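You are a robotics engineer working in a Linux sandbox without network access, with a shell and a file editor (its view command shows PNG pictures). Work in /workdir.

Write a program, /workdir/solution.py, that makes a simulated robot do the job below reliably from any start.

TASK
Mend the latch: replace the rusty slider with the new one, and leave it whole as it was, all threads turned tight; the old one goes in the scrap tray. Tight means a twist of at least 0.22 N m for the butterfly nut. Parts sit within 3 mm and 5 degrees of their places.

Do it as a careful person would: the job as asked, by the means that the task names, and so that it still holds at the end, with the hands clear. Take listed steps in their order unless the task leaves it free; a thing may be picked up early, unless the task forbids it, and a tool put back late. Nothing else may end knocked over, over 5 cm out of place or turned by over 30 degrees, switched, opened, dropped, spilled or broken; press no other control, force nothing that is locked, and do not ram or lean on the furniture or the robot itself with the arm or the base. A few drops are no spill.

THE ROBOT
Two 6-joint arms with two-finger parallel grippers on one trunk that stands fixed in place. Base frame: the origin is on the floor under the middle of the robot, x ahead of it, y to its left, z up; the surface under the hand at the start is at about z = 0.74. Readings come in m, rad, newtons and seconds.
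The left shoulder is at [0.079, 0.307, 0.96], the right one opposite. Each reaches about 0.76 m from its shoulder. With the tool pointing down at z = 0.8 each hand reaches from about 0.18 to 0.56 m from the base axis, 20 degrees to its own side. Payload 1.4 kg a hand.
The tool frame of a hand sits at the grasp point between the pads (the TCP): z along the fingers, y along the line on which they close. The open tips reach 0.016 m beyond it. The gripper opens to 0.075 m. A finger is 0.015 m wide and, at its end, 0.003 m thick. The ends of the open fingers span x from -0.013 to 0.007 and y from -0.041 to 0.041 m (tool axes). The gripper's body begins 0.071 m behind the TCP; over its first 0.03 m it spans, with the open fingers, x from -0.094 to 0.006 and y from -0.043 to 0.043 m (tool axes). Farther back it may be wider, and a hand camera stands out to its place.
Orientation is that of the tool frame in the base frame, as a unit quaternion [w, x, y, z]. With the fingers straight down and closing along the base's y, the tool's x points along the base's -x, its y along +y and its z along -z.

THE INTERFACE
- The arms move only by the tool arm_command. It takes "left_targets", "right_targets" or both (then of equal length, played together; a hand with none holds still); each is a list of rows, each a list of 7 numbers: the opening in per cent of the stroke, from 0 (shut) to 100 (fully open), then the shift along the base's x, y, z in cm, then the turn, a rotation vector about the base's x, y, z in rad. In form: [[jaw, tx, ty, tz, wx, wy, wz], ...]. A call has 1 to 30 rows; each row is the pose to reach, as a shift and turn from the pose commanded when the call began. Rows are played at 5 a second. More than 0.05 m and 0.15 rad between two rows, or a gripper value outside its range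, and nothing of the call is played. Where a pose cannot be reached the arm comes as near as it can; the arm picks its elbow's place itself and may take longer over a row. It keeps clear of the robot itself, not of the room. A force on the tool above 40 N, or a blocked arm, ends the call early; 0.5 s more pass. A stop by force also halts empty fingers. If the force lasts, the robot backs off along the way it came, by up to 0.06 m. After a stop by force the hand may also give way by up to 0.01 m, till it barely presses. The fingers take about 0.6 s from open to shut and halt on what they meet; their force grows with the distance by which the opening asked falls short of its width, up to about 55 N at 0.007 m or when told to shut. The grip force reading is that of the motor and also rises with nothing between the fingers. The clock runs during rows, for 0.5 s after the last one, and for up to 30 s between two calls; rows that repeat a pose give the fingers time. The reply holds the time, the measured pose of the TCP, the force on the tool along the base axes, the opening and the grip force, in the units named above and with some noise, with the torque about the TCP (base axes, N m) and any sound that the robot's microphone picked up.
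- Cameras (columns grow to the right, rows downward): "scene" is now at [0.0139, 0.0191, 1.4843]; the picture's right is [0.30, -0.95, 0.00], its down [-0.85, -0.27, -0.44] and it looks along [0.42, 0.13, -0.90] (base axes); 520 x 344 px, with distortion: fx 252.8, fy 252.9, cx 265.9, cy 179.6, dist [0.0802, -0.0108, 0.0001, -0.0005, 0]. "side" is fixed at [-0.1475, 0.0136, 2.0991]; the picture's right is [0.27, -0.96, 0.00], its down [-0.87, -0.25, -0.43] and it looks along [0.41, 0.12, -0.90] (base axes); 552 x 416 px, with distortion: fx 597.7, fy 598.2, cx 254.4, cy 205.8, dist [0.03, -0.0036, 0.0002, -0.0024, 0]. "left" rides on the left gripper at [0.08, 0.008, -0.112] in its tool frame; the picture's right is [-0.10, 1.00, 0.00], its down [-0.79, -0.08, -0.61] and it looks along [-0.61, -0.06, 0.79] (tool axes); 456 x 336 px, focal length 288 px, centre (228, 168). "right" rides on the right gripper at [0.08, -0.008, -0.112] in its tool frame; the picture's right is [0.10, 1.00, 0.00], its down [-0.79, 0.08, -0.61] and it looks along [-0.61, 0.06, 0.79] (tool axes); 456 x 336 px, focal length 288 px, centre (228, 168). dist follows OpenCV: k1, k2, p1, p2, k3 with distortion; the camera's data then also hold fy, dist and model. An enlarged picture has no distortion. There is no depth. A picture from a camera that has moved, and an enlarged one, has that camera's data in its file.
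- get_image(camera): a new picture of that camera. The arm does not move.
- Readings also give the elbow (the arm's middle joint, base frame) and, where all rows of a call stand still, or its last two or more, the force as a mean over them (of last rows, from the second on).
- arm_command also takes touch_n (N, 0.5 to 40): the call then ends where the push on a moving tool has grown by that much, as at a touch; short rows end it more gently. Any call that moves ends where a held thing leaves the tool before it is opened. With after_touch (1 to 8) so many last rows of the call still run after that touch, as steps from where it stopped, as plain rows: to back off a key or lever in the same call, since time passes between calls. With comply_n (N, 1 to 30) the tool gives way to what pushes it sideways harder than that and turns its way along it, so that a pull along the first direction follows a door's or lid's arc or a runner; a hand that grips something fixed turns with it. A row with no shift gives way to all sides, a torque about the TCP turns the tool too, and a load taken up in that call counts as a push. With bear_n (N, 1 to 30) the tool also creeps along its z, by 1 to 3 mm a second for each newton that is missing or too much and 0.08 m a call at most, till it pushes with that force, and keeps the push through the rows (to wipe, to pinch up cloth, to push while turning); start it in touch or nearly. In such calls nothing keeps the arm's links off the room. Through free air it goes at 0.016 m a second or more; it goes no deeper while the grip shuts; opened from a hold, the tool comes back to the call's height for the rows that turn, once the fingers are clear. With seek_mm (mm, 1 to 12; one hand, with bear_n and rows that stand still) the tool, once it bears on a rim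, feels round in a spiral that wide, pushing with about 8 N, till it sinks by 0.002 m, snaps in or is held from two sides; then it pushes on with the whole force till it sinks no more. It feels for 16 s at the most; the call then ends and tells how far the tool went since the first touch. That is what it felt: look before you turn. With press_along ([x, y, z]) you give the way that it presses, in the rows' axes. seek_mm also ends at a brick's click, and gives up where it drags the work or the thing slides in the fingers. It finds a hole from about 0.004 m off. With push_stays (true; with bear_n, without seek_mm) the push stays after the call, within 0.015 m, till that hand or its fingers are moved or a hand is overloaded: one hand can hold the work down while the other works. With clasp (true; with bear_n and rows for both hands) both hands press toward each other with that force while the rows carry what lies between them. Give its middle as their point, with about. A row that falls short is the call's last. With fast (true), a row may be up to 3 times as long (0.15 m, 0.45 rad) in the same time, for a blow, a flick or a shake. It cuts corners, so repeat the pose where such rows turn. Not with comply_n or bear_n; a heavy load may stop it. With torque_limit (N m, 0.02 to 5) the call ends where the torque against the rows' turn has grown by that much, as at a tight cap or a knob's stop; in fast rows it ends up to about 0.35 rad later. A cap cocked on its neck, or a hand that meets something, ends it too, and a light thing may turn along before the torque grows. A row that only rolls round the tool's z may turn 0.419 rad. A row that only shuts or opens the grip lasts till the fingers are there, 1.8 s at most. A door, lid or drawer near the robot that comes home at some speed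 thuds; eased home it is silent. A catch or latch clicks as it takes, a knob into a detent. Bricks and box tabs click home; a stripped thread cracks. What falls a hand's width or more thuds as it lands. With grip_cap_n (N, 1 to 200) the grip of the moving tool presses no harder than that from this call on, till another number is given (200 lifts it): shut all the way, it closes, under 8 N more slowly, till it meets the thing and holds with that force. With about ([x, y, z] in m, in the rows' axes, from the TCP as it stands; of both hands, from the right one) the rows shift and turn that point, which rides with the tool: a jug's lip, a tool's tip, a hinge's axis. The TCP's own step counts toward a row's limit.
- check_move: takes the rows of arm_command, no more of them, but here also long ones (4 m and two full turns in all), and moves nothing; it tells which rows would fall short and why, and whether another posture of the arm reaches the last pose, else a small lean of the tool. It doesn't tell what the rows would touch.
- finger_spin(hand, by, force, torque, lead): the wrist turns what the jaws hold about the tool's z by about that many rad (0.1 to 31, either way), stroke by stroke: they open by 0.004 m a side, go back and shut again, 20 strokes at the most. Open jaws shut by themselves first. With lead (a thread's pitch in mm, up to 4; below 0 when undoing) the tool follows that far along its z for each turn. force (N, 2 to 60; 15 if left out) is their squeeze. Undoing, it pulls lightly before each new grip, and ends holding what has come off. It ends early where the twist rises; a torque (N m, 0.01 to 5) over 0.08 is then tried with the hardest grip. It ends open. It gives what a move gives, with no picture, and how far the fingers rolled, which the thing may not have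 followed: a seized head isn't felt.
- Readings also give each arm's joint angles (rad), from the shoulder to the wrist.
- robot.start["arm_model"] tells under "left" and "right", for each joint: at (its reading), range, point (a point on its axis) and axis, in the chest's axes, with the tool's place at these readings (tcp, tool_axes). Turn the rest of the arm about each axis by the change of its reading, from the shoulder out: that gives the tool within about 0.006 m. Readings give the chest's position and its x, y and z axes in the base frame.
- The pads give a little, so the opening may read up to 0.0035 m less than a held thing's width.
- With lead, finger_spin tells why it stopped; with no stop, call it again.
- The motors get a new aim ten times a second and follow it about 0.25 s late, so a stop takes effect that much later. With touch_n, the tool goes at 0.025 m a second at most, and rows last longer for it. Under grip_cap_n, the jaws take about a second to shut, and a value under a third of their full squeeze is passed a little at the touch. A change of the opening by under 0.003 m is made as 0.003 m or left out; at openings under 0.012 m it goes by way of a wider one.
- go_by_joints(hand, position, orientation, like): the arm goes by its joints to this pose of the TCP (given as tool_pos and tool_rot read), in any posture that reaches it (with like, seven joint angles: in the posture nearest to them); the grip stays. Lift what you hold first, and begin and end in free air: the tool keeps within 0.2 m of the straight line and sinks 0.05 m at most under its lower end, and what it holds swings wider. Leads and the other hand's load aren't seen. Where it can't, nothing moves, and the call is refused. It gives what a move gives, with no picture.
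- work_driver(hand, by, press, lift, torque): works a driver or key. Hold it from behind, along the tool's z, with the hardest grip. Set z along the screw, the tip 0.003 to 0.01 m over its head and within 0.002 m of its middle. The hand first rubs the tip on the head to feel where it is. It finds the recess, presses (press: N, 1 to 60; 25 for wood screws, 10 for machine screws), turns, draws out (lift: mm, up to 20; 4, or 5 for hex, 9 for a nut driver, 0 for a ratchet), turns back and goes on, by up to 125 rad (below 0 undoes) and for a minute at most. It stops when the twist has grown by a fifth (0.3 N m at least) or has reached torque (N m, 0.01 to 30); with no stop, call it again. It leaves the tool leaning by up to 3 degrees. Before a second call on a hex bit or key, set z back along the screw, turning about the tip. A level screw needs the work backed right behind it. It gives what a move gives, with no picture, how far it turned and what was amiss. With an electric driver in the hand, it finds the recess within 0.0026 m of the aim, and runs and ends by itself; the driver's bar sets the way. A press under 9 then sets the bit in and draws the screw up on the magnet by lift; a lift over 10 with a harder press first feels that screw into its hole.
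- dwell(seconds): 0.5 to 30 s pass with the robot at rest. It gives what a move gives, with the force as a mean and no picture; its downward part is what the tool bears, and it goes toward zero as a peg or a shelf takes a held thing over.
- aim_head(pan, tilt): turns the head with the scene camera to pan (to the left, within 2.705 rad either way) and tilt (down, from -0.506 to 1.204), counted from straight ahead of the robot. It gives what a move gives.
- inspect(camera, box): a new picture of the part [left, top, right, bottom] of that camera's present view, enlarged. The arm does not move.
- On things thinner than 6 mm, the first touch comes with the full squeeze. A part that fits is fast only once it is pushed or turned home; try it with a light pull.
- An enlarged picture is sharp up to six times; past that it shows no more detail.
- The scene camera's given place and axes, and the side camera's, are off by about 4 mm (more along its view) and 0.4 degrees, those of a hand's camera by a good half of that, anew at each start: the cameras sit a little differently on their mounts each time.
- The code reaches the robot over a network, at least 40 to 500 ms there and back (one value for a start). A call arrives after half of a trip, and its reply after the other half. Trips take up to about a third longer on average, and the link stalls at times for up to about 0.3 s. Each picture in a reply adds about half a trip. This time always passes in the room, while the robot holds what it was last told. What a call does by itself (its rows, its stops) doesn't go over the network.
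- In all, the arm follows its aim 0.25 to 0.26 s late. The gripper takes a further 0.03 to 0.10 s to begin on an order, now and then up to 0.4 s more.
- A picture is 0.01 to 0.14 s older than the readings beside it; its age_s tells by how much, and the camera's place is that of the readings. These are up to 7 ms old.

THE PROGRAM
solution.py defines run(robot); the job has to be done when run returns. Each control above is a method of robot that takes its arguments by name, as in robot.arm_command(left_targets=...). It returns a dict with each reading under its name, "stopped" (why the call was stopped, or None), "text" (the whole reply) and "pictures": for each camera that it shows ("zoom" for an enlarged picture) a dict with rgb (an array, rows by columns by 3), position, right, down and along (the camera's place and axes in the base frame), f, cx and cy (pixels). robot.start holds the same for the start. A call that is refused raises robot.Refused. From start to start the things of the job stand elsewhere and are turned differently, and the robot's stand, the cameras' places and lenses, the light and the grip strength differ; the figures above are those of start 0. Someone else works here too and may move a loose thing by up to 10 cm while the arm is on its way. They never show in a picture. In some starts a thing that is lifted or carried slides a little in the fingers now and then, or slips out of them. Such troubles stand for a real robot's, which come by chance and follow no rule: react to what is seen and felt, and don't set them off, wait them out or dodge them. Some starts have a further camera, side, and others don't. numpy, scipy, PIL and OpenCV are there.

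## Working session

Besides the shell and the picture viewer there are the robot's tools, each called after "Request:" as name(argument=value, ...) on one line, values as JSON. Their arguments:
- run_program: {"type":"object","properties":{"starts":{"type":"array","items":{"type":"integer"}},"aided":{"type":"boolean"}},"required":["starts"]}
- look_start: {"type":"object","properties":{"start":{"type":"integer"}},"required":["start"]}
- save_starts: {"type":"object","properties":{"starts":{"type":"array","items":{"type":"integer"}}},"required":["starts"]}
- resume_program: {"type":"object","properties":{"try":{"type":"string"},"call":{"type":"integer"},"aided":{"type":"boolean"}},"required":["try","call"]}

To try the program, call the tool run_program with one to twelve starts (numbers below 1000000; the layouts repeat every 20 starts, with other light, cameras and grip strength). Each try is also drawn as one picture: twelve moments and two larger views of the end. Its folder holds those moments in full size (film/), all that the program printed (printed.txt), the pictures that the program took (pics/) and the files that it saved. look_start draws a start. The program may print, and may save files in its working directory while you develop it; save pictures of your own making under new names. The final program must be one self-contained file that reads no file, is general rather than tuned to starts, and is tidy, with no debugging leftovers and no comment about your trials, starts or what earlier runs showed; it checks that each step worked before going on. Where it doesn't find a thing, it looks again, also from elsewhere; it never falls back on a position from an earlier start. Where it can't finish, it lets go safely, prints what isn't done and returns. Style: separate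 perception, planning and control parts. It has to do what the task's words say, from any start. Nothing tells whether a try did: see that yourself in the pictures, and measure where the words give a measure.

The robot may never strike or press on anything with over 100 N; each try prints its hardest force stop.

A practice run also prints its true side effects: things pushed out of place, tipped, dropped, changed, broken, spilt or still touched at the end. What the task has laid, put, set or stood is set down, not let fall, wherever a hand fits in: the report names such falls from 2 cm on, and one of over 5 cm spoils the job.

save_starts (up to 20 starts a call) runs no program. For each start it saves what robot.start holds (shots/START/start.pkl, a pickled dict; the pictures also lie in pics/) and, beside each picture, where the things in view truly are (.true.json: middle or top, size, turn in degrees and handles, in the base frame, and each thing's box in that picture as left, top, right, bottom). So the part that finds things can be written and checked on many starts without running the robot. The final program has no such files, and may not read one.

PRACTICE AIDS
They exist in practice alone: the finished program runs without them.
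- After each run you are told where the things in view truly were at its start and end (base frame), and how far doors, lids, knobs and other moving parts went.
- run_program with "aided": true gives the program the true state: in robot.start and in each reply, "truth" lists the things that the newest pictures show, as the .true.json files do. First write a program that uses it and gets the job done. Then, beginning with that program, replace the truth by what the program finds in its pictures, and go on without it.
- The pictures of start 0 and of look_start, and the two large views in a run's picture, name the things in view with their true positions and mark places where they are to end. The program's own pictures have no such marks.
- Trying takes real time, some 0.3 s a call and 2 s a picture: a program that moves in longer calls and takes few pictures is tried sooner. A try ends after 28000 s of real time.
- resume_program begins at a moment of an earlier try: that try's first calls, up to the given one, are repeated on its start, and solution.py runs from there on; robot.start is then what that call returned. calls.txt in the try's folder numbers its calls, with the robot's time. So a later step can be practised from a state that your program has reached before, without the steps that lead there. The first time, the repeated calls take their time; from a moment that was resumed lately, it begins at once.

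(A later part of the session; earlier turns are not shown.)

```bash
cd /workdir && cat src/c_models.py src/d_fit.py
```

```text
PLATE_TOP = 18 * MM
LOCK_X, PIN_X, NUT_Y = 40 * MM, -28 * MM, 52 * MM


def plate_shape():
    s = Shape().box(-150, 150, -88, 88, 0, 4).box(-105, 105, -72, 72, 15, 18)
    for y in (-61.5, 0, 61.5):
        s.box(-148, 148, y - 15, y + 15, 4, 14.5)
    for side in (-1, 1):
        s.circle(-92.3, 60.1 * side, 5, 18.9).circle(92.3, 60.1 * side, 5, 18.9)
        s.box(-61, 96, 15.8 * side, 19.8 * side, 18, 20.5)
        s.cylinder(40, 52 * side, 3, 25, 38, foot=False)
    return s.circle(-28, 0, 4.8, 18).circle(40, 0, 9.3, 18)


def slider_shape():
    s = Shape().prism([(-105, -15), (98, -15), (105, -9), (105, 9), (98, 15), (-105, 15)], 0, 6)
    s.box(-105, -99, -15, 15, 6, 34)
    return s.outline([(-86, -5), (-41, -5), (-41, 5), (-86, 5)], 6).circle(20, 0, 9.5, 6)


def cover_shape():
    s = Shape().box(-28, 28, -67, 67, 0, 3.6)
    return s.cylinder(0, 0, 15, 3.6, 20).circle(0, 0, 9.3, 20)


def lock_shape():
    s = Shape(1.0).cylinder(0, 0, 8.5, 0, 35, top=False).cylinder(0, 0, 12, 35, 51.4)
    return s.circle(0, 0, 10.5, 53).circle(0, 0, 5.2, 53).circle(0, 0, 3, 53)


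def pin_shape():
    s = Shape(1.0).cylinder(0, 0, 4, 0, 18.5, top=False).cylinder(0, 0, 9, 18.5, 21)
    return s.cylinder(0, 0, 7.3, 21, 38, foot=False)


def nut_shape():
    s = Shape(1.0).cylinder(0, 0, 8, 0, 10).circle(0, 0, 4.3, 10)
    for side in (-1, 1):
        s.solid([(side * x, y, z) for x, z in ((7, 2), (7, 11), (11, 22), (19, 22), (19, 11)) for y in (-2.5, 2.5)])
    return s


def holder_shape():
    return Shape().box(-55, 55, -30, 30, 0, 40).circle(26, 0, 9.3, 40).circle(-26, 0, 4.8, 40)


def tray_shape():
    s = Shape(3.0)
    for side in (-1, 1):
        for inset in (0, 3):
            s.line((-112, (50 - inset) * side, 25), (112, (50 - inset) * side, 25))
            s.line(((125 - inset) * side, -38, 25), ((125 - inset) * side, 38, 25))
    return s


def gripper_shape(width):
    """In the hand's frame: origin between the finger ends, z up the fingers, the camera toward -x."""
    s, half = Shape(1.0), width / 2 / MM
    for side in (-1, 1):
        def at(*corners):
            return [(x, side * (half + y), z) for x, y, z in corners]
        for path in (at((-6.55, 2, 0), (-6.55, 0, 0), (6.55, 0, 0), (40.5, 1.38, 40)),
                     at((-6.04, 3.38, 2), (-5.99, 7.71, 26.07), (-5.52, 18.44, 51))):
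            for a, b in zip(path, path[1:]):
                s.line(a, b)
        waist = ((-7, 0, 26), (-6, 7.7, 26), (29, 0, 26), (29, 7.7, 26))
        s.solid(at((-6.5, 0, 0), (-6.5, 3, 0), (6.5, 0, 0), (6.5, 3, 0), *waist))
        s.solid(at(*waist, (-5.5, 19, 51), (-7, 1, 75), (-5, 23, 75), (70, 1, 75), (70, 23, 75)))
    return s.solid([(x, y, z) for x in (-7, 94) for y in (-62, 62) for z in (68, 120)])


SHAPES = {"plate": plate_shape(), "cover": cover_shape(), "lock": lock_shape(), "pin": pin_shape(),
          "near nut": nut_shape(), "far nut": nut_shape(), "rusty slider": slider_shape(),
          "new slider": slider_shape(), "holder": holder_shape(), "tray": tray_shape()}

# Where each part sits in the whole latch, in the plate's frame (x toward the slider's tip).
SEATS = {"plate": shift(), "cover": shift(LOCK_X, 0, 25 * MM), "lock": shift(LOCK_X, 0, 10 * MM),
         "pin": shift(PIN_X, 0, 6 * MM), "near nut": shift(LOCK_X, -NUT_Y, 28.6 * MM),
         "far nut": shift(LOCK_X, NUT_Y, 28.6 * MM), "rusty slider": shift(20 * MM, 0, PLATE_TOP),
         "new slider": shift(20 * MM, 0, PLATE_TOP)}


# ======================================================================================
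# Perception 2: pictures, and fitting shapes to the edges in them
# ======================================================================================

class View:
    """A picture with its pinhole camera. eye is the camera's pose as the robot reads it."""

    BINS = 12

    def __init__(self, picture):
        self.f, self.cx, self.cy = picture["f"], picture["cx"] - 0.5, picture["cy"] - 0.5
        self.rgb = np.ascontiguousarray(picture["rgb"], np.uint8)
        self.dist = np.array(picture.get("dist", np.zeros(5)), float)
        self.lens = np.array([[self.f, 0, self.cx], [0, picture.get("fy", self.f), self.cy], [0, 0, 1]])
        if self.dist.any():
            ideal = np.array([[self.f, 0, self.cx], [0, self.f, self.cy], [0, 0, 1]])
            self.rgb = cv2.undistort(self.rgb, self.lens, self.dist, None, ideal)
        self.height, self.width = self.rgb.shape[:2]
        axes = np.c_[picture["right"], picture["down"], picture["along"]]
        self.eye = pose(picture["position"], Rotation.from_matrix(axes).as_matrix())
        self.blind = np.zeros((self.height, self.width), bool)
        r, g, b = cv2.split(cv2.GaussianBlur(self.rgb.astype(np.float32), (0, 0), 0.7))
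        self.colour = cv2.merge([(r + g + b) / 3, 1.3 * (r - g), 0.8 * (g - b)])
        level = cv2.GaussianBlur((r + g + b) / 3, (0, 0), 2.0)[..., None] + 25
        self.du = cv2.Sobel(self.colour, cv2.CV_32F, 1, 0, scale=1 / 8) / level
        self.dv = cv2.Sobel(self.colour, cv2.CV_32F, 0, 1, scale=1 / 8) / level
        self._closeness = {}

    def pixels(self, points):
        """Pixels of points given in the camera's frame."""
        return points[..., :2] / np.maximum(points[..., 2:], 1e-3) * self.f + (self.cx, self.cy)

    def rays(self, pixels):
        flat = (np.asarray(pixels, float) - (self.cx, self.cy)) / self.f
        return np.concatenate([flat, np.ones_like(flat[..., :1])], axis=-1)

    def shows(self, pixels, border=2):
        u, v = np.rint(pixels).astype(int).T
        inside = (u >= border) & (u < self.width - border) & (v >= border) & (v < self.height - border)
        return inside & ~self.blind[v.clip(0, self.height - 1), u.clip(0, self.width - 1)]

    @staticmethod
    def clearness(contrast):
        return contrast ** 2 / (contrast ** 2 + 0.025 ** 2)

    def edges_across(self, pixels, normals, reach):
        """Offsets and clearness (0 to 1) of the edges met along each normal, within reach."""
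        steps = np.arange(-reach - 0.5, reach + 0.75, 0.5)
        at = (pixels[:, None] + steps[:, None] * normals[:, None]).astype(np.float32)
        du, dv = (cv2.remap(d, at[..., 0], at[..., 1], cv2.INTER_CUBIC) for d in (self.du, self.dv))
        nu, nv = normals[:, 0, None, None], normals[:, 1, None, None]
        across = np.linalg.norm(du * nu + dv * nv, axis=2)
        along = np.linalg.norm(dv * nu - du * nv, axis=2)
        before, here, after = across[:, :-2], across[:, 1:-1], across[:, 2:]
        peak = (here > before) & (here >= after)
        offsets = steps[1:-1] + 0.25 * ((after - before) / np.maximum(2 * here - before - after, 1e-9)).clip(-1, 1)
        aligned = (here ** 2 / (here ** 2 + along[:, 1:-1] ** 2 + 1e-12)) ** 4
        foremost = here / (cv2.dilate(here, np.ones((1, 11))) + 1e-9)
        return offsets, peak * aligned * self.clearness(here) * np.minimum(1, 2 * foremost) ** 2

    def closeness(self, blur):
        """For each edge direction, a map of how near a clear edge of that direction is."""
        if blur not in self._closeness:
            uu, vv, uv = ((a * b).sum(2) for a, b in ((self.du, self.du), (self.dv, self.dv), (self.du, self.dv)))
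            angle = 0.5 * np.arctan2(2 * uv, uu - vv)
            contrast = np.sqrt(np.hypot(uu - vv, 2 * uv))
            du, dv = ((contrast * f(angle) * 4000).astype(np.int16) for f in (np.cos, np.sin))
            edge = (cv2.Canny(du, dv, 60, 120, L2gradient=True) > 0) & ~self.blind
            maps = []
            for k in range(self.BINS):
                mine = edge & (np.abs(wrap(angle - k * np.pi / self.BINS, np.pi)) < np.pi / self.BINS)
                away = cv2.distanceTransform((~mine).astype(np.uint8), cv2.DIST_L2, 3).clip(0, 99)
                maps.append(np.where(self.blind, 0.25, np.exp(-0.5 * (away / blur) ** 2)))
            self._closeness[blur] = np.array(maps, np.float32)
        return self._closeness[blur]


def visible_edges(view, parts, T, covers=(), spacing=2.5, border=2):
    """Edge points and directions (own frame) of a group of (shape, pose) whose pose in the camera is T.

    covers are (shape, pose in the camera) of other things that may be in the way."""
    eye = inv(T)[:3, 3]
    points, tangents = [], []
    for shape, P in parts:
        p, t = shape.edges(apply(inv(P), eye))
        p, t = apply(P, p), t @ P[:3, :3].T
        pixels = view.pixels(apply(T, p))
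        length = np.linalg.norm(view.pixels(apply(T, p + t * shape.step * MM)) - pixels, axis=1)
        keep = np.diff(np.floor(np.cumsum(np.minimum(length / spacing, 1))), prepend=0) > 0
        keep &= view.shows(pixels, border) & (apply(T, p)[:, 2] > 0.03)
        points.append(p[keep])
        tangents.append(t[keep])
    points, tangents = np.vstack(points), np.vstack(tangents)
    hidden = np.zeros(len(points), bool)
    for shape, P in parts:
        hidden |= shape.hides(apply(inv(P), eye), apply(inv(P), points))
    for shape, P in covers:
        hidden |= shape.hides(inv(P)[:3, 3], apply(inv(P) @ T, points), 1.5 * MM)
    return points[~hidden], tangents[~hidden]


def outline_in(view, T, points, tangents):
    """Camera-frame points, their pixels and the normals of their edges in the picture."""
    seen = apply(T, points)
    pixels = view.pixels(seen)
    along = unit(view.pixels(apply(T, points + 1e-4 * tangents)) - pixels)
    return seen, pixels, np.c_[-along[:, 1], along[:, 0]]


def slide_scores(view, pixels, normals, reach, blur):
    """How well an outline meets the picture's edges when slid by up to reach pixels each way."""
    maps = np.pad(view.closeness(blur), ((0, 0), (2 * reach,) * 2, (2 * reach,) * 2), constant_values=0.25)
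    bins = np.rint(np.arctan2(normals[:, 1], normals[:, 0]) / np.pi * view.BINS).astype(int) % view.BINS
    corners = np.rint(pixels).astype(int).clip(-reach, (view.width + reach - 1, view.height + reach - 1)) + reach
    total = np.zeros((2 * reach + 1,) * 2, np.float32)
    for k, (u, v) in zip(bins, corners):
        total += maps[k, v:v + 2 * reach + 1, u:u + 2 * reach + 1]
    return total / max(len(bins), 1)


class Fit:
    """The pose of a group of shapes that best explains a picture, starting from a guess.

    eye and guess are poses in one frame. spread holds how far the guess may be off: three shifts,
    and three turns about pivot, along that frame's axes."""

    def __init__(self, view, eye, parts, guess, spread, pivot=None, covers=()):
        self.view, self.parts, self.guess = view, parts, guess
        self.to_camera = inv(eye)
        self.pivot = shift(*(guess[:3, 3] if pivot is None else pivot))
        self.spread = np.asarray(spread, float)
        self.covers = [(shape, self.to_camera @ P) for shape, P in covers]
        self.step, self.quality, self.count, self.doubt = np.zeros(6), 0.0, 0, self.spread
        self._solve()
        self.pose = self._moved(self.step)

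    def _moved(self, step):
        return nudged(self.pivot, step) @ inv(self.pivot) @ self.guess

    def _edges(self, step, spacing=2.5):
        return visible_edges(self.view, self.parts, self.to_camera @ self._moved(step), self.covers, spacing)

    def _outline(self, step, edges):
        """Pixels and normals of the edges, and how fast they move along the normals with the step."""
        T = self._moved(step)
        seen, pixels, normals = outline_in(self.view, self.to_camera @ T, *edges)
        way = np.c_[normals, -(normals * seen[:, :2]).sum(1) / seen[:, 2]] * self.view.f / seen[:, 2:]
        way = way @ self.to_camera[:3, :3]
        lever = apply(T, edges[0]) - self.pivot[:3, 3] - step[:3]
        return pixels, normals, np.c_[way, np.cross(lever, way)]

    def _starts(self):
        """The likeliest rough steps, found by sliding the outline over the picture at several turns."""
        edges = self._edges(self.step, 5.0)
        if len(edges[0]) < 8:
            return []
        pixels, normals, rates = self._outline(self.step, edges)
        firmness = np.diag(len(pixels) * 4 / self.spread ** 2)
        per_pixel = np.linalg.solve(rates.T @ rates + firmness / 20, rates.T @ normals)
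        slid = np.linalg.lstsq(normals, rates, rcond=1e-3)[0]
        reach = int(np.clip(2.8 * np.linalg.norm(slid * self.spread, axis=1).max(), 5, 90))
        wander = np.linalg.inv((slid * self.spread ** 2) @ slid.T + np.eye(2))
        grid = np.stack(np.meshgrid(*[np.arange(-reach, reach + 1)] * 2), axis=-1)
        cost = 0.006 * ((grid @ wander) * grid).sum(-1)
        warp = np.sqrt(np.mean((rates - normals @ slid) ** 2, axis=0)) * self.spread
        found = []
        for turn in np.linspace(-2.5, 2.5, 2 * min(int(warp[5] / 1.4 + 0.5), 8) + 3)[1:-1]:
            step = np.r_[np.zeros(5), turn * self.spread[5]]
            moved, turned, _ = self._outline(step, edges)
            scores = slide_scores(self.view, moved, turned, reach, 2.5) - cost - 0.006 * turn ** 2
            peaks = np.argwhere(scores >= cv2.dilate(scores, np.ones((7, 7))))
            found += [(scores[v, u], step + per_pixel @ grid[v, u]) for v, u in peaks]
        found.sort(key=lambda item: -item[0])
        return [step for score, step in found[:4] if score > 0.85 * found[0][0]]

    def _refine(self, step):
        for widths in ((4, 3, 3, 2), (2, 1.5, 1.5, 1.2), (1, 1, 1)):
            edges = self._edges(step)
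            if len(edges[0]) < 8:
                return step, 0.0, 0, self.spread
            for width in widths:
                pixels, normals, rates = self._outline(step, edges)
                offsets, clearness = self.view.edges_across(pixels, normals, round(2.5 * width) + 1)
                pull = clearness * np.exp(-0.5 * (offsets / width) ** 2)
                offset = offsets[np.arange(len(pull)), pull.argmax(1)]
                weight = pull.max(1) ** 2 / (pull.sum(1) + 0.05)
                normal = rates.T @ (rates * weight[:, None]) / 9 + np.diag(self.spread ** -2)
                step = step + np.linalg.solve(normal, rates.T @ (weight * offset) / 9 - step / self.spread ** 2)
        return step, float(weight.mean()), len(weight), np.sqrt(np.diag(np.linalg.inv(normal)))

    def _solve(self):
        tries = [self._refine(step) for step in self._starts()]
        if tries:
            self.step, self.quality, self.count, self.doubt = max(
                tries, key=lambda t: t[1] - 0.002 * np.sum((t[0] / self.spread) ** 2))
```

```bash
cd /workdir && cat src/g_arm.py dev/x_base.py dev/build.py
```

```text
# ======================================================================================
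# Control 1: one arm
# ======================================================================================

class Trouble(Exception):
    """A step did not work."""


TOOL_TO_HAND = pose((0, 0, 16 * MM), np.diag([-1.0, 1.0, -1.0]))
STROKE = 75 * MM
JOINTS = [0, 1, 3, 4, 5, 6]


class Chain:
    """The kinematics of an arm, up to the hand's frame."""

    def __init__(self, model, chest):
        self.home = np.array(model["at"])[JOINTS]
        self.limits = np.array(model["range"])[JOINTS]
        self.points = apply(chest, np.array(model["point"])[JOINTS])
        self.axes = unit(np.array(model["axis"])[JOINTS] @ chest[:3, :3].T)
        tool_axes = Rotation.from_matrix(np.array(model["tool_axes"]).T).as_matrix()
        self.hand = chest @ pose(model["tcp"], tool_axes) @ TOOL_TO_HAND

    def forward(self, angles):
        """The hand's pose and its Jacobian."""
        T, axes, points = np.eye(4), [], []
        for axis, point, angle in zip(self.axes, self.points, angles - self.home):
            axes.append(T[:3, :3] @ axis)
            points.append(apply(T, point))
            T = T @ pose(point, axis * angle) @ shift(*-point)
        T = T @ self.hand
        return T, np.c_[np.cross(axes, T[:3, 3] - points), axes].T

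    def bearing(self, position):
        return np.arctan2(position[1] - self.points[0, 1], position[0] - self.points[0, 0])

    def solve(self, T, angles=None):
        """Joint angles for a hand pose, limits aside; None where the arm is too short."""
        if angles is None:
            angles = np.array([0, 0.6, 1.8, 0.7, np.pi / 2, 0])
            angles[0] = self.bearing(T[:3, 3]) * np.sign(self.axes[0, 2])
            angles[5] = wrap(yaw_of(T) - self.bearing(T[:3, 3])) * np.sign(self.axes[5] @ self.hand[:3, 2])
        for _ in range(25):
            now, jacobian = self.forward(angles)
            miss = gap(now, T)
            if np.abs(miss).max() < 1e-4:
                return angles
            change = np.linalg.solve(jacobian.T @ jacobian + 1e-5 * np.eye(6), jacobian.T @ miss)
            angles = angles + change * min(1, 0.4 / np.abs(change).max())
        return None

    def room(self, T):
        """How far (rad) the joints stay from their ends and from a straight elbow; below 0: out of reach."""
        angles = self.solve(T)
        if angles is None:
            return -1.0
        return min((angles - self.limits[:, 0]).min(), (self.limits[:, 1] - angles).min(), angles[2] - 0.4)


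def blend(A, B, share):
    """A pose between two hand poses; the heading never swings through the robot's back."""
    leans = [rotvec(T @ spin(-yaw_of(T))) for T in (A, B)]
    return pose(A[:3, 3] + share * (B[:3, 3] - A[:3, 3]), leans[0] + share * (leans[1] - leans[0])) @ spin(
        yaw_of(A) + share * (yaw_of(B) - yaw_of(A)))


class Arm:
    """Moves a hand to true poses, though its joints are soft, stick, and are read with an error."""

    STICKING = np.array([7, 16, 19, 13, 12, 9]) * 1e-3 * np.array(list(itertools.product((1, -1), repeat=6)))

    def __init__(self, robot, side):
        self.robot, self.side = robot, side
        start = robot.start
        chest = pose(start["chest position"], Rotation.from_matrix(np.array(start["chest axes"]).T).as_matrix())
        self.chain = Chain(start["arm_model"][side], chest)
        self.note(start)
        self.aim = self.read
        self.jaw = self.width
        self.error = np.zeros(6)
        self.mount = None

    def note(self, reply):
        def value(name):
            return np.array(reply[f"{self.side}_{name}"], float)
        turn = Rotation.from_quat(np.roll(value("tool_rot"), -1)).as_matrix()
        self.read = pose(value("tool_pos"), turn) @ TOOL_TO_HAND
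        self.angles = value("joint angles")[JOINTS]
        self.width, self.force, self.torque = float(value("width")), value("ft_force"), value("ft_torque")

    @property
    def pose(self):
        """Where the hand truly is, as far as is known."""
        return nudged(self.read, self.error)

    @property
    def goal(self):
        """Where the hand would truly come to rest in free air."""
        return nudged(self.aim, self.error)

    def correct(self, true_pose):
        self.error = gap(self.read, true_pose)

    def play(self, aims, **options):
        """Play hand poses, given as the motors read them. Returns why the robot stopped, or None."""
        for first in range(0, len(aims), 20):
            rows, chunk = [], aims[first:first + 20]
            for aim in chunk:
                step = gap(self.aim @ inv(TOOL_TO_HAND), aim @ inv(TOOL_TO_HAND))
                rows.append([float(np.clip(100 * self.jaw / STROKE, 0, 100)), *(100 * step[:3]).tolist(),
                             *step[3:].tolist()])
            reply = self.robot.arm_command(**{f"{self.side}_targets": rows}, **options)
            self.note(reply)
            self.aim = chunk[-1]
            if reply["stopped"] or "out of reach" in reply["text"]:
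                self.aim = self.read
                return reply["stopped"] or "out of reach"
        return None

    def path(self, target, pace):
        aim = nudged(target, -self.error)
        turn = abs(yaw_of(aim) - yaw_of(self.aim)) + norm(aim[:3, 2] - self.aim[:3, 2])
        n = int(max(norm(aim[:3, 3] - self.aim[:3, 3]) / pace, turn / 0.13)) + 1
        return [blend(self.aim, aim, (i + 1) / n) for i in range(n)]

    def shaken(self, aims, sizes):
        """The aims with a wiggle of the joints added, which frees them from their friction."""
        angles = self.chain.solve(aims[-1])
        wiggles = self.STICKING @ self.chain.forward(self.angles if angles is None else angles)[1].T
        wiggle = wiggles[np.linalg.norm(wiggles[:32, :3], axis=1).argmin()]
        return [nudged(aim, wiggle * size * (-1) ** i) for i, (aim, size) in enumerate(zip(aims, sizes))]

    def move(self, target, pace=25 * MM):
        """A plain move; it ends some millimetres off."""
        return self.play(self.path(target, pace))

    def glide(self, target, pace=2 * MM):
        """A slow move that keeps close to its line and ends close to its target."""
        aims = self.path(target, pace)
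        fading = [*np.linspace(2.6, 0.8, 11), 0]
        return self.play(self.shaken(aims + aims[-1:] * len(fading), [2.0] * len(aims) + fading))

    def settle(self, target, within=0.5 * MM, pace=25 * MM):
        """Bring the hand, in free air, exactly to a target."""
        for attempt in range(4):
            self.glide(target, pace)
            miss = gap(self.aim, self.read)
            self.aim = nudged(self.aim, miss * (0.9 if norm(miss[:3]) > 1.5 * MM else 0.5))
            if norm(miss[:3]) < within * (1 + attempt / 3):
                break

    def set_jaw(self, width, **options):
        self.jaw = width
        self.play([self.aim] * 3, **options)

import pickle,time
np.set_printoptions(precision=1,suppress=True,linewidth=200)
def fmt(T): return f'{T[:3,3]*1000} {rotvec(T)/DEG}'
class Spy:
    def __init__(s,r): s.r=r; s.start=r.start; s.Refused=r.Refused; s.n=0; s.last=r.start; s.times=[]
    def __getattr__(s,k):
        def f(**kw):
            s.n+=1; t=time.time(); s.last=x=getattr(s.r,k)(**kw); s.times.append((s.n,k,time.time()-t,x.get('time')))
            ex=[l for l in x['text'].split('\n') if not l.startswith(('time','left_','right_','chest','head','left joints','right joints','taken','stops so far')) and 'times; it has' not in l]
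            if ex: print('   !!',s.n,k,ex)
            return x
        return f
class X:
    def __init__(s,robot):
        s.robot=robot=Spy(robot); s.L=Arm(robot,'left'); s.R=Arm(robot,'right'); s.log=[]
        s.truth={t['name']:t for t in robot.start.get('truth',[])}
    def tp(s,n,dy=0):
        t=s.truth[n]; return pose((*t['centre'][:2],t['foot_top_z'][0]),(0,0,(t['yaw']+dy)*DEG))
    def pic(s,a,box=None):
        r=s.robot.get_image(camera=a.side) if box is None else s.robot.inspect(camera=a.side,box=box)
        s.truth.update({t['name']:t for t in r.get('truth',[])})
        p=list(r['pictures'].values())[0]
        if a.mount is not None: a.read=View(p).eye@inv(a.given)
        s.log.append(dict(n=s.robot.n,pic=p,read=a.read,angles=a.angles,width=a.width,mount=a.mount,pose=a.pose,truth=r.get('truth')))
        return View(p)
    def calib(s,a):
        v=s.pic(a,[114,90,342,258]); M=inv(a.read)@v.eye
        g=gripper_shape(a.width); g.solids=[]
        f=Fit(v,M,[(g,np.eye(4))],np.eye(4),[.003]*3+[.002]*3)
        a.mount=inv(f.pose)@M; a.given=M; print('calib',f.quality,fmt(f.pose))
    def fix(s,a,G,parts,wide=1,covers=()):
        v=s.pic(a); H=a.pose
        f=Fit(v,H@a.mount,parts,G,np.array([.004]*3+[1*DEG,1*DEG,1.5*DEG])*wide,H[:3,3],[(gripper_shape(a.width),H)]+[(c,H@P) for c,P in covers])
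        a.correct(G@inv(f.pose)@H); s.log[-1].update(pose=a.pose,G=G)
        print(s.robot.n,'fix q %.2f n %d'%(f.quality,f.count),'err',a.error[:3]*1000,a.error[3:]/DEG,'doubt',f.doubt[:3]*1e4,'hand',fmt(inv(G)@a.pose))
        assert f.quality>.3
        return v
    def held(s,a,name,P,v=None):
        v=v or s.pic(a)
        f=Fit(v,a.mount,[(SHAPES[name],np.eye(4))],P,[.002,.001,.002,1*DEG,3*DEG,1*DEG],(0,0,0.005),[(gripper_shape(a.width),np.eye(4))])
        print('held',name,'q %.2f'%f.quality,f.count,fmt(f.pose),'exp',fmt(P)); return f.pose
    def say(s,a,G,t=''):
        print(s.robot.n,t,'at',fmt(inv(G)@a.pose),'lag',gap(a.read,a.aim)[:3]*1000,'F',a.force,'w %.1f'%(a.width*1000),s.robot.last.get(a.side+'_gripper_force'))
    def save(s): pickle.dump(s.robot.times,open('times.pkl','wb')); pickle.dump(s.log,open('log.pkl','wb'))
def group(names): return [(SHAPES[n],SEATS[n]) for n in names]
import sys,glob
fs=sorted(glob.glob('/workdir/src/*.py'))+[f'/workdir/dev/{a}.py' for a in sys.argv[1:]]
open('/workdir/solution.py','w').write(''.join(open(f).read() for f in fs))
compile(open('/workdir/solution.py').read(),'solution.py','exec')
```

```bash
cd /workdir && cat dev/x1.py dev/x3.py dev/lib.py dev/show.py dev/mont.py
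```

```text
def run(robot):
    x=X(robot); a=x.L
    G=x.tp('latch plate'); Hd=x.tp('lock holder',90)
    x.R.move(pose((.25,-.35,.95)))
    x.calib(a)
    names=['plate','cover','lock','pin','near nut','far nut','rusty slider']
    try:
      for name,gz,hx,sh,yaw in (('lock',38,26,35,90),('pin',23,-26,18.5,90)):
        seat=G@SEATS[name]; grip=shift(z=gz*MM)@spin(yaw*DEG)
        a.jaw=.05
        a.move(shift(z=.1)@G@shift(SEATS[name][0,3])@spin(yaw*DEG))
        x.fix(a,G,group(names),2)
        a.settle(shift(z=.025)@seat@grip); x.fix(a,G,group(names))
        a.settle(seat@grip,pace=4*MM); x.fix(a,G,group(names))
        a.set_jaw(0,grip_cap_n=200); x.say(a,G,'shut'); x.fix(a,G,group(names))
        P=inv(a.pose)@seat
        names.remove(name)
        for z in (10,45):
            a.glide(shift(z=z*MM)@seat@grip); x.say(a,G,'up')
        v=x.fix(a,G,group(names),covers=[(SHAPES[name],P)]); x.held(a,name,P,v)
        x.held(a,name,P,x.pic(a,[152,60,304,172]))
        a.move(shift(z=.06)@seat@grip)
        park=Hd@shift(hx*MM,0,(40-sh)*MM)@spin(0*DEG)
        a.move(shift(z=(sh+20)*MM)@park@inv(P))
        hp=[(SHAPES['holder'],np.eye(4))]+([(SHAPES['lock'],shift(.026,0,.005))] if name=='pin' else [])
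        x.fix(a,Hd,hp,1.5,[(SHAPES[name],P)])
        for k in range(2):
            a.settle(shift(z=(sh+4)*MM)@park@inv(P)); x.fix(a,Hd,hp,.5,[(SHAPES[name],P)])
        x.pic(a,[152,60,304,172])
        for z in (sh-5,0):
            a.glide(shift(z=z*MM)@park@inv(P)); x.say(a,Hd,'down'); assert gap(a.read,a.aim)[2]>-.002
        a.set_jaw(.045); x.fix(a,Hd,hp)
        a.move(shift(z=.045)@a.pose)
      print('CALL',x.robot.n)
      seat=G@SEATS['rusty slider']; grip=shift(-.102,0,.014)
      a.move(shift(z=.07)@seat@grip); x.fix(a,G,group(names),1.5)
      a.settle(shift(z=.03)@seat@grip); x.fix(a,G,group(names))
      a.settle(seat@grip,pace=4*MM); x.fix(a,G,group(names))
      a.set_jaw(0,grip_cap_n=200); x.say(a,G,'shut')
      for d in (8,16,24):
          a.glide(seat@shift(-d*MM)@grip); x.say(a,G,'pull')
      names.remove('rusty slider');x.fix(a,G,group(names))
    finally: x.save()
def run(robot):
    print(list(robot.start))
    x=X(robot); a=x.L; robot=x.robot
    G=pose((.384,.278,.74),(0,0,-84*DEG))
    a.set_jaw(.075); x.calib(a); x.calib(x.R)
    a.error=np.r_[.0012,.001,.002,0,-3*DEG,0]
    names=['plate','cover','near nut','far nut','rusty slider']
    robot.aim_head(pan=.6,tilt=1.1); sc=View(robot.get_image(camera='scene')['pictures']['scene'])
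    def head(P,w=44):
        u,v=sc.pixels(apply(inv(sc.eye),P)); r=robot.inspect(camera='scene',box=[int(u-w),int(v-w*.66),int(u+w),int(v+w*.66)])
        x.log.append(dict(n=robot.n,pic=r['pictures']['zoom'],truth=r['truth'])); print([(t['centre'],t['yaw'],t['tilt']) for t in r['truth'] if t['name']=='rusty slider'])
    try:
      seat=G@SEATS['rusty slider']; grip=shift(-.102,0,.010)@spin(90*DEG)
      a.jaw=.03
      a.move(shift(z=.06)@seat@grip); x.fix(a,G,group(names),1.5)
      a.settle(seat@grip,pace=6*MM); x.fix(a,G,group(names))
      a.set_jaw(0); x.say(a,G,'shut')
      names.remove('rusty slider')
      for d in (40,80,120):
          a.glide(seat@shift(-d*MM)@grip,5*MM); x.say(a,G,'pull')
      head(apply(G,[-.08,0,.02]))
      a.glide(seat@shift(-.12,0,.02)@grip,5*MM); x.say(a,G,'lift'); print(gap(a.read,a.aim)[3:]/DEG,a.torque)
      head(apply(G,[-.08,0,.02]))
      a.settle(seat@shift(-.12,0,.02)@grip); x.say(a,G,'lift')
      head(apply(G,[-.08,0,.02]))
      x.pic(a); print('CALL',robot.n)
      a.move(seat@shift(-.12,0,.08)@grip); a.move(seat@shift(-.3,-.1,.08)@grip)
      head(apply(G,[0,0,.02]))
      a.move(seat@shift(-.16,0,.08)@grip)
      for P,box in ((shift(-.04,0,.085),[114,0,342,168]),(shift(-.04,-.03,.085)@pose(turn=(.35,0,0)),[114,0,342,168]),(shift(.04,0,.085),[114,0,342,168])):
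          a.move(G@P@spin(90*DEG)); robot.dwell(seconds=.5); x.pic(a); x.pic(a,box)
      head(apply(G,[.13,0,.08]))
    finally: x.save()
import sys,glob,json,pickle,time
for f in sorted(glob.glob('/workdir/src/*.py')): exec(compile(open(f).read(),f,'exec'))
exec(open('/workdir/dev/x_base.py').read())
from rect import load
from mont import mont
def getlog(R): return {e['n']:e for e in pickle.load(open(glob.glob(f'/workdir/runs/{R}*/log.pkl')[0],'rb'))}
def match(view,T,pts,tan,sig):
    seen,pix,nrm=outline_in(view,T,pts,tan)
    off,cl=view.edges_across(pix,nrm,max(2,round(2.5*sig)))
    w=cl*np.exp(-.5*(off/sig)**2)
    k=w.argmax(1);i=np.arange(len(k))
    r=off[i,k];wt=w[i,k]**2/(w.sum(1)+0.05)
    n3=np.c_[nrm,-(nrm*seen[:,:2]).sum(1)/seen[:,2]]*view.f/seen[:,2:]
    return r,wt,n3,seen
def draw(view,parts,T,s=2,covers=(),im=None,gamma=1):
    if im is None:
        im=cv2.resize(view.rgb[...,::-1],None,fx=s,fy=s,interpolation=cv2.INTER_CUBIC);im=(255*(im/255.)**gamma).astype('u1')
    pts,tan=visible_edges(view,parts,T,covers)
    if len(pts)==0: return im
    r,wt,_,_=match(view,T,pts,tan,1)
    for (u,v),w in zip(view.pixels(apply(T,pts)),wt):
        cv2.circle(im,(int((u+.5)*s),int((v+.5)*s)),1 if s>1.2 else 0,(0,255,0) if w>.3 else (255,0,255),-1)
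    return im
def drawfit(f,s=1.5,**k): return draw(f.view,f.parts,f.to_camera@f.pose,s,f.covers,**k)
import sys,pickle,glob,cv2,numpy as np
from mont import mont
R=sys.argv[1]
L=pickle.load(open(glob.glob(f'/workdir/runs/{R}*/log.pkl')[0],'rb'))
ns=list(map(int,sys.argv[4:]));ims=[]
for e in L:
    if e['n'] in ns:
        im=e['pic']['rgb'][...,::-1].copy();cv2.putText(im,str(e['n']),(3,14),0,.5,(0,255,255));ims.append(im)
mont(ims,int(sys.argv[2]),float(sys.argv[3]),'/workdir/v/a.png')
import sys,cv2,numpy as np,os
def mont(fs,cols,scale,out,label=True):
    ims=[cv2.imread(f) if isinstance(f,str) else f for f in fs]
    h=max(i.shape[0] for i in ims);w=max(i.shape[1] for i in ims)
    T=[]
    for f,i in zip(fs,ims):
        t=np.zeros((h,w,3),np.uint8);t[:i.shape[0],:i.shape[1]]=i
        t=cv2.resize(t,None,fx=scale,fy=scale,interpolation=cv2.INTER_CUBIC if scale>1 else cv2.INTER_AREA)
        if isinstance(f,str) and label: cv2.putText(t,os.path.basename(f)[:-4],(3,14),0,0.5,(0,255,255),1)
        T.append(t)
    while len(T)%cols:T.append(T[0]*0)
    cv2.imwrite(out,np.vstack([np.hstack(T[i:i+cols]) for i in range(0,len(T),cols)]))
if __name__=='__main__':
    mont(sys.argv[4:],int(sys.argv[2]),float(sys.argv[3]),sys.argv[1])
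```

View /workdir/start0/pics/000_scene.png

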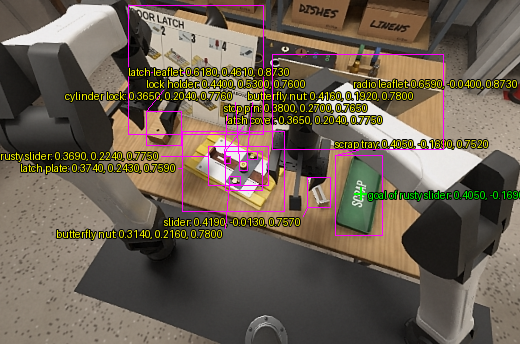

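```bash
cd /workdir && cat dev/t.py dev/bundle.py dev/rect.py; ls runs/010_start1 runs/010_start1/* v; cat runs/010_start1/printed.txt; cat shots/0/pics/*scene.true.json
```

```text
from bundle import *
L=getlog('010');L8=getlog('008')
G=pose((.384,.278,.74),(0,0,-84*DEG))
P0=dict(bx=150,by=88,bz=4,rx=148,ry=61.5,rw=15,rz=14.5,px=105,py=72,vx=92.3,vy=60.1,vz=18.8,g0=-61,g1=96,gi=15.8,go=19.8,gz=22,cz=28.6,bossz=45,hr=9,pr=4.5,pinx=-28,cx=40,ny=52,nz=38.6)
def model(p):
    g=type('P',(),p)
    s=Shape(2.0)
    s.box(-g.bx,g.bx,-g.by,g.by,0,g.bz)
    for y in (-g.ry,0,g.ry): s.box(-g.rx,g.rx,y-g.rw,y+g.rw,g.bz,g.rz)
    s.box(-g.px,g.px,-g.py,g.py,15,18)
    for a in (-1,1):
        for b in (-1,1): s.circle(a*g.vx,b*g.vy,5,g.vz)
        s.box(g.g0,g.g1,a*g.gi,a*g.go,18,g.gz)
        s.cylinder(g.cx,a*g.ny,8,g.cz,g.nz)
        for b in (-1,1): s.solid([(g.cx+b*x,a*g.ny+y,z) for x,z in ((7,31),(7,40),(11,51),(19,51),(19,40)) for y in (-2.5,2.5)])
    s.box(g.cx-28,g.cx+28,-67,67,25,g.cz).cylinder(g.cx,0,15,g.cz,g.bossz).circle(g.cx,0,g.hr,g.bossz).circle(g.pinx,0,g.pr,18)
    return s
V=[];ims=[]
for n in (29,33,34,37,38,41,42):
    e=L[n];v=View(e['pic'])
    if n==29: f=Fit(v,v.eye,[(model(P0),np.eye(4))],G,[.006]*3+[.01]*3)
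    else:
        H=e['pose'];f=Fit(v,H@e['mount'],[(model(P0),np.eye(4))],G,[.004]*3+[.015]*3,H[:3,3],[(gripper_shape(e['width']),H),(SHAPES['new slider'],H@inv(shift(-.102,0,.010)@spin(90*DEG)))])
    v.covers=f.covers;V.append([v,f.to_camera@f.pose])
P=bundle(V,model,P0,list(P0))
ims=[draw(v,[(model(P),np.eye(4))],T,1.5,v.covers) for v,T in (V[0],V[4])]
# holder
Q0=dict(x=55,y=30,z=40,a=26,b=-26,ra=9.3,rb=4.8)
def hm(p):
    g=type('P',(),p);return Shape().box(-g.x,g.x,-g.y,g.y,0,g.z).circle(g.a,0,g.ra,g.z).circle(g.b,0,g.rb,g.z)
V=[]
for fn in ('003_start0/pics/008','002_start0/pics/006'):
    v=View(load(f'../runs/{fn}_zoom.png'));f=Fit(v,v.eye,[(hm(Q0),np.eye(4))],shift(.44,.53,.74),[.006]*3+[.01]*3);V.append([v,f.to_camera@f.pose])
bundle(V,hm,Q0,['a','b','ra','rb'])
# lock / pin
def lm(p):
    g=type('P',(),p);return Shape(1.).cylinder(0,0,g.r,g.z0,35,top=False).cylinder(0,0,12,g.z1,51.4).circle(0,0,10.5,53).circle(0,0,5.2,53).circle(0,0,3,53)
def pm(p):
    g=type('P',(),p);return Shape(1.).cylinder(0,0,g.r,g.z0,18,top=False).cylinder(0,0,9,g.z1,g.z2).cylinder(0,0,g.r2,g.z2,38,foot=False)
for ns,m,Q,z,fr in (((20,34),lm,dict(r=8.5,z0=1,z1=35),-.039,['r','z0','z1']),((59,73),pm,dict(r=4,z0=1,z1=19,z2=21,r2=7.3),-.0225,['r','z0','z1','z2','r2'])):
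    V=[]
    for n in ns:
        e=L8[n];v=View(e['pic']);f=Fit(v,e['mount'],[(m(Q),np.eye(4))],shift(z=z),[.002,.001,.001,.002,.002,.001],(0,0,0),[(gripper_shape(e['width']),np.eye(4))]);v.covers=f.covers;V.append([v,f.to_camera@f.pose]);print(fmt(f.pose))
    Q=bundle(V,m,Q,fr,posefree=False)
    ims.append(np.hstack([draw(v,[(m(Q),np.eye(4))],T,1.5,v.covers,gamma=.6)[:,160:520] for v,T in V]))
mont(ims,2,1,'../v/a.png')
from lib import *
from scipy.spatial import cKDTree
def bundle(V,model,P,free,sigs=(2,2,1.5,1.5,1,1,1,1),prior=2.0,posefree=True,verbose=True):
    P=dict(P);P00=dict(P)
    mk=lambda p:(lambda m:m if isinstance(m,list) else [m]*len(V))(model(p))
    for sig in sigs:
        S=mk(P);D=[mk({**P,k:P[k]+1e-4}) for k in free]
        n=len(free);N=n+6*len(V)
        H=np.zeros((N,N));b=np.zeros(N);Q=[]
        for j,(v,T) in enumerate(V):
            eye=inv(T)[:3,3];allp=S[j].edges(eye)[0]
            pts,tan=visible_edges(v,[(S[j],np.eye(4))],T,getattr(v,'covers',()))
            idx=cKDTree(allp).query(pts)[1]
            r,wt,n3,seen=match(v,T,pts,tan,sig);Q.append(wt.mean())
            Jp=np.array([(((d[j].edges(eye)[0][idx]-pts)/1e-4)@T[:3,:3].T*n3).sum(1) for d in D]).T
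            J=np.c_[Jp,n3,np.cross(seen-T[:3,3],n3)]
            ii=np.r_[np.arange(n),n+6*j+np.arange(6)]
            H[np.ix_(ii,ii)]+=J.T@(J*wt[:,None]);b[ii]+=J.T@(wt*r)
        H[np.arange(n),np.arange(n)]+=1/prior**2;b[:n]+=np.array([P00[k]-P[k] for k in free])/prior**2
        H[np.arange(n,N),np.arange(n,N)]+=1e3 if posefree else 1e14
        x=np.linalg.solve(H,b);sd=np.sqrt(np.diag(np.linalg.inv(H)))*.6
        for k,d in zip(free,x):P[k]+=d
        for j in range(len(V)):V[j][1]=nudged(V[j][1],x[n+6*j:n+6*j+6])
    if verbose: print('q',np.round(Q,2));print(', '.join(f'{k}={P[k]:.2f}({s:.2f})' for k,s in zip(free,sd)))
    return P
import numpy as np,cv2,json
def load(f):
    p=json.load(open(f[:-4]+'.json'));p={k:np.array(v) if isinstance(v,list) else v for k,v in p.items()}
    p['rgb']=cv2.imread(f)[...,::-1].copy();return p
def rect(p,org,yaw,z,xr,yr,s=5,grid=10):
    xs=np.arange(xr[0],xr[1],1/s);ys=np.arange(yr[1],yr[0],-1/s)
    X,Y=np.meshgrid(xs,ys);c,sn=np.cos(np.radians(yaw)),np.sin(np.radians(yaw))
    W=np.stack([org[0]+(c*X-sn*Y)/1000,org[1]+(sn*X+c*Y)/1000,X*0+z],-1)-p['position']
    d=W@p['along'];u=p['cx']+p['f']*(W@p['right'])/d-.5;v=p['cy']+p['f']*(W@p['down'])/d-.5
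    im=cv2.remap(p['rgb'][...,::-1].copy(),u.astype('f4'),v.astype('f4'),cv2.INTER_CUBIC)
    o=im.copy()
    for x in range(int(np.ceil(xr[0]/grid))*grid,xr[1],grid):
        cv2.line(o,(int((x-xr[0])*s),0),(int((x-xr[0])*s),9999),(255,255,0),1)
    for y in range(int(np.ceil(yr[0]/grid))*grid,yr[1],grid):
        cv2.line(o,(0,int((yr[1]-y)*s)),(9999,int((yr[1]-y)*s)),(255,255,0),1)
    im=cv2.addWeighted(im,.75,o,.25,0)
    for x in range(int(np.ceil(xr[0]/grid))*grid,xr[1],grid): cv2.putText(im,str(x),(int((x-xr[0])*s),12),0,.4,(0,0,255))
    for y in range(int(np.ceil(yr[0]/grid))*grid,yr[1],grid): cv2.putText(im,str(y),(0,int((yr[1]-y)*s)),0,.4,(0,0,255))
    return im
runs/010_start1/calls.txt
runs/010_start1/film.png
runs/010_start1/log.pkl
runs/010_start1/printed.txt
runs/010_start1/solution.py
runs/010_start1/times.pkl

runs/010_start1:
calls.txt
film
film.png
log.pkl
pics
printed.txt
solution.py
times.pkl

runs/010_start1/film:
00_0s.png
01_24s.png
02_41s.png
03_55s.png
04_77s.png
05_96s.png
06_117s.png
07_140s.png
08_167s.png
09_191s.png
10_224s.png
11_265s.png

runs/010_start1/pics:
106_zoom.json
106_zoom.png
107_zoom.json
107_zoom.png
109_scene.json
109_scene.png
111_left.json
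111_left.png
116_left.json
116_left.png
124_zoom.json
124_zoom.png
126_zoom.json
126_zoom.png
132_zoom.json
132_zoom.png
133_left.json
133_left.png
137_zoom.json
137_zoom.png
141_left.json
141_left.png
142_zoom.json
142_zoom.png
145_left.json
145_left.png
146_zoom.json
146_zoom.png
149_left.json
149_left.png
150_zoom.json
150_zoom.png
151_zoom.json
151_zoom.png

v:
a.png
b.png
['stopped', 'text', 'time', 'left_tool_pos', 'left_tool_rot', 'left_ft_force', 'left_ft_torque', 'left_width', 'left_gripper_force', 'left_joint angles', 'left_elbow', 'right_tool_pos', 'right_tool_rot', 'right_ft_force', 'right_ft_torque', 'right_width', 'right_gripper_force', 'right_joint angles', 'right_elbow', "left joints allow a turn about the tool's z of", 'chest position', 'chest axes', 'head pan, tilt', 'truth', 'pictures', 'arm_model']
calib 0.8238700997703029 [ 1.2  0.7 -3. ] [-0. -0.  0.]
calib 0.8176545251943723 [ 0.6 -1.4  4.7] [ 0. -0. -0.]
7 fix q 0.64 n 1353 err [0.8 3.4 1.1] [ 0.3 -3.1  0.5] doubt [3.6 3.6 4.4] hand [-85.4  -2.2  95.8] [-0.5  0.2 91. ]
11 fix q 0.57 n 975 err [1.5 2.5 1.3] [ 0.4 -3.6  0.2] doubt [1.7 1.3 2.7] hand [-81.    0.2  27.9] [ 0.6 -0.4 89.7]
12 shut at [-81.5   0.3  27.6] [ 0.6 -0.2 89.8] lag [ 0.3 -0.6  0.3] F [-0.2 -0.1  0.4] w 6.7 60.3
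14 pull at [-122.4   -0.3   28. ] [-0.  -0.2 90. ] lag [ 0.3 -0.4 -0. ] F [-2.7 -0.5 -0.4] w 6.7 59.7
16 pull at [-160.7    0.4   27.9] [-0.3 -0.5 90. ] lag [-0.6  1.3  0.1] F [ 2.2  0.6 -0.1] w 6.7 59.8
17 pull at [-199.8    0.8   28.2] [-0.2 -0.6 90.1] lag [-1.   2.1 -0.2] F [1.1 0.8 0.1] w 6.7 60.0
[([0.373, 0.377, 0.775], -84.0, 0)]
19 lift at [-204.9   -1.7   41.2] [ 0.3  0.9 90. ] lag [ 2.  -2.7  6.8] F [-1.5 -1.2 -2.9] w 6.7 60.3
[-0.7 -0.5  0. ] [ 0.2  0.1 -0. ]
[([0.371, 0.383, 0.784], -84.0, 2)]
24 lift at [-202.     0.1   46.9] [ 0.1  0.  90. ] lag [-0.1  0.   0.5] F [ 1.9  1.  -3.4] w 6.7 60.1
[([0.372, 0.381, 0.791], -84.0, 1)]
CALL 26
[([0.254, 0.553, 0.852], -84.0, 2)]
[([0.398, 0.139, 0.833], -84.0, 1)]
{"time_s": 0.0, "things": [{"name": "latch plate", "centre": [0.374, 0.243, 0.759], "size": [0.3, 0.176, 0.038], "yaw": -103.0, "tilt": 0, "foot_top_z": [0.74, 0.778], "box": [182, 131, 284, 211]}, {"name": "slider", "centre": [0.419, -0.013, 0.757], "size": [0.21, 0.03, 0.034], "yaw": 32.0, "tilt": 0, "foot_top_z": [0.74, 0.774], "box": [307, 177, 330, 207]}, {"name": "latch cover", "centre": [0.365, 0.204, 0.775], "size": [0.056, 0.134, 0.02], "yaw": -103.0, "tilt": 0, "foot_top_z": [0.765, 0.785], "box": [225, 151, 262, 190]}, {"name": "stop pin", "centre": [0.38, 0.27, 0.765], "size": [0.018, 0.018, 0.039], "yaw": -103.0, "tilt": 0, "foot_top_z": [0.746, 0.785], "box": [224, 156, 230, 163]}, {"name": "butterfly nut", "centre": [0.314, 0.216, 0.78], "size": [0.038, 0.016, 0.022], "yaw": -103.0, "tilt": 0, "foot_top_z": [0.769, 0.791], "box": [229, 176, 240, 184]}, {"name": "butterfly nut", "centre": [0.416, 0.192, 0.78], "size": [0.038, 0.016, 0.022], "yaw": -103.0, "tilt": 0, "foot_top_z": [0.769, 0.791], "box": [247, 151, 257, 159]}, {"name": "cylinder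 lock", "centre": [0.365, 0.204, 0.776], "size": [0.024, 0.024, 0.053], "yaw": -103.0, "tilt": 0, "foot_top_z": [0.75, 0.803], "box": [239, 161, 247, 170]}, {"name": "rusty slider", "centre": [0.369, 0.224, 0.775], "size": [0.21, 0.03, 0.034], "yaw": -103.0, "tilt": 0, "foot_top_z": [0.758, 0.792], "box": [208, 146, 268, 185]}, {"name": "scrap", "top": [0.405, -0.169, 0.744], "size": [0.094, 0.244], "yaw": -93.0}, {"name": "lock holder", "centre": [0.44, 0.53, 0.76], "size": [0.06, 0.11, 0.04], "yaw": -90.0, "tilt": 0, "foot_top_z": [0.74, 0.78], "box": [146, 111, 181, 145]}, {"name": "scrap tray", "centre": [0.405, -0.169, 0.752], "size": [0.1, 0.25, 0.025], "yaw": -93.0, "tilt": 0, "foot_top_z": [0.74, 0.765], "box": [335, 155, 382, 235]}, {"name": "latch leaflet", "centre": [0.618, 0.461, 0.873], "size": [0.42, 0.193, 0.265], "yaw": -91.0, "tilt": 0, "foot_top_z": [0.74, 1.005], "box": [128, 5, 263, 134]}, {"name": "radio leaflet", "centre": [0.659, -0.04, 0.873], "size": [0.42, 0.193, 0.265], "yaw": 90.0, "tilt": 0, "foot_top_z": [0.74, 1.005], "box": [272, 54, 443, 149]}]}
```

```bash
cd /workdir/dev && python3 t.py; python3 mont.py ../v/b.png 3 1 ../runs/010_start1/pics/{124_zoom,132_zoom,137_zoom,133_left,141_left,149_left}.png
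```

```text
q [0.7 0.6 0.5 0.6 0.6 0.6 0.6]
bx=150.71(0.09), by=88.50(0.05), bz=4.22(0.05), rx=149.04(0.09), ry=61.10(0.03), rw=14.41(0.02), rz=13.94(0.04), px=105.15(0.06), py=72.31(0.03), vx=92.56(0.06), vy=60.30(0.05), vz=18.71(0.07), g0=-60.36(0.06), g1=96.05(0.13), gi=15.75(0.02), go=19.88(0.02), gz=21.88(0.04), cz=28.47(0.06), bossz=44.76(0.11), hr=8.15(0.05), pr=4.48(0.04), pinx=-28.31(0.07), cx=40.17(0.04), ny=52.36(0.05), nz=38.83(0.11)
q [0.8 0.8]
a=26.25(0.09), b=-25.95(0.12), ra=9.21(0.06), rb=4.69(0.08)
[ -1.4  -0.3 -40.1] [-0. -0. -0.]
[ -1.4  -0.2 -40.2] [ 0. -0. -0.]
q [0.6 0.6]
r=8.19(0.02), z0=0.29(0.09), z1=35.38(0.04)
[  0.2  -0.3 -22.9] [-0. -0.  0.]
[ -0.1  -0.1 -23.2] [ 0. -0.  0.]
q [0.4 0.5]
r=3.54(0.05), z0=1.97(0.15), z1=19.17(0.05), z2=21.33(0.13), r2=7.18(0.02)
```

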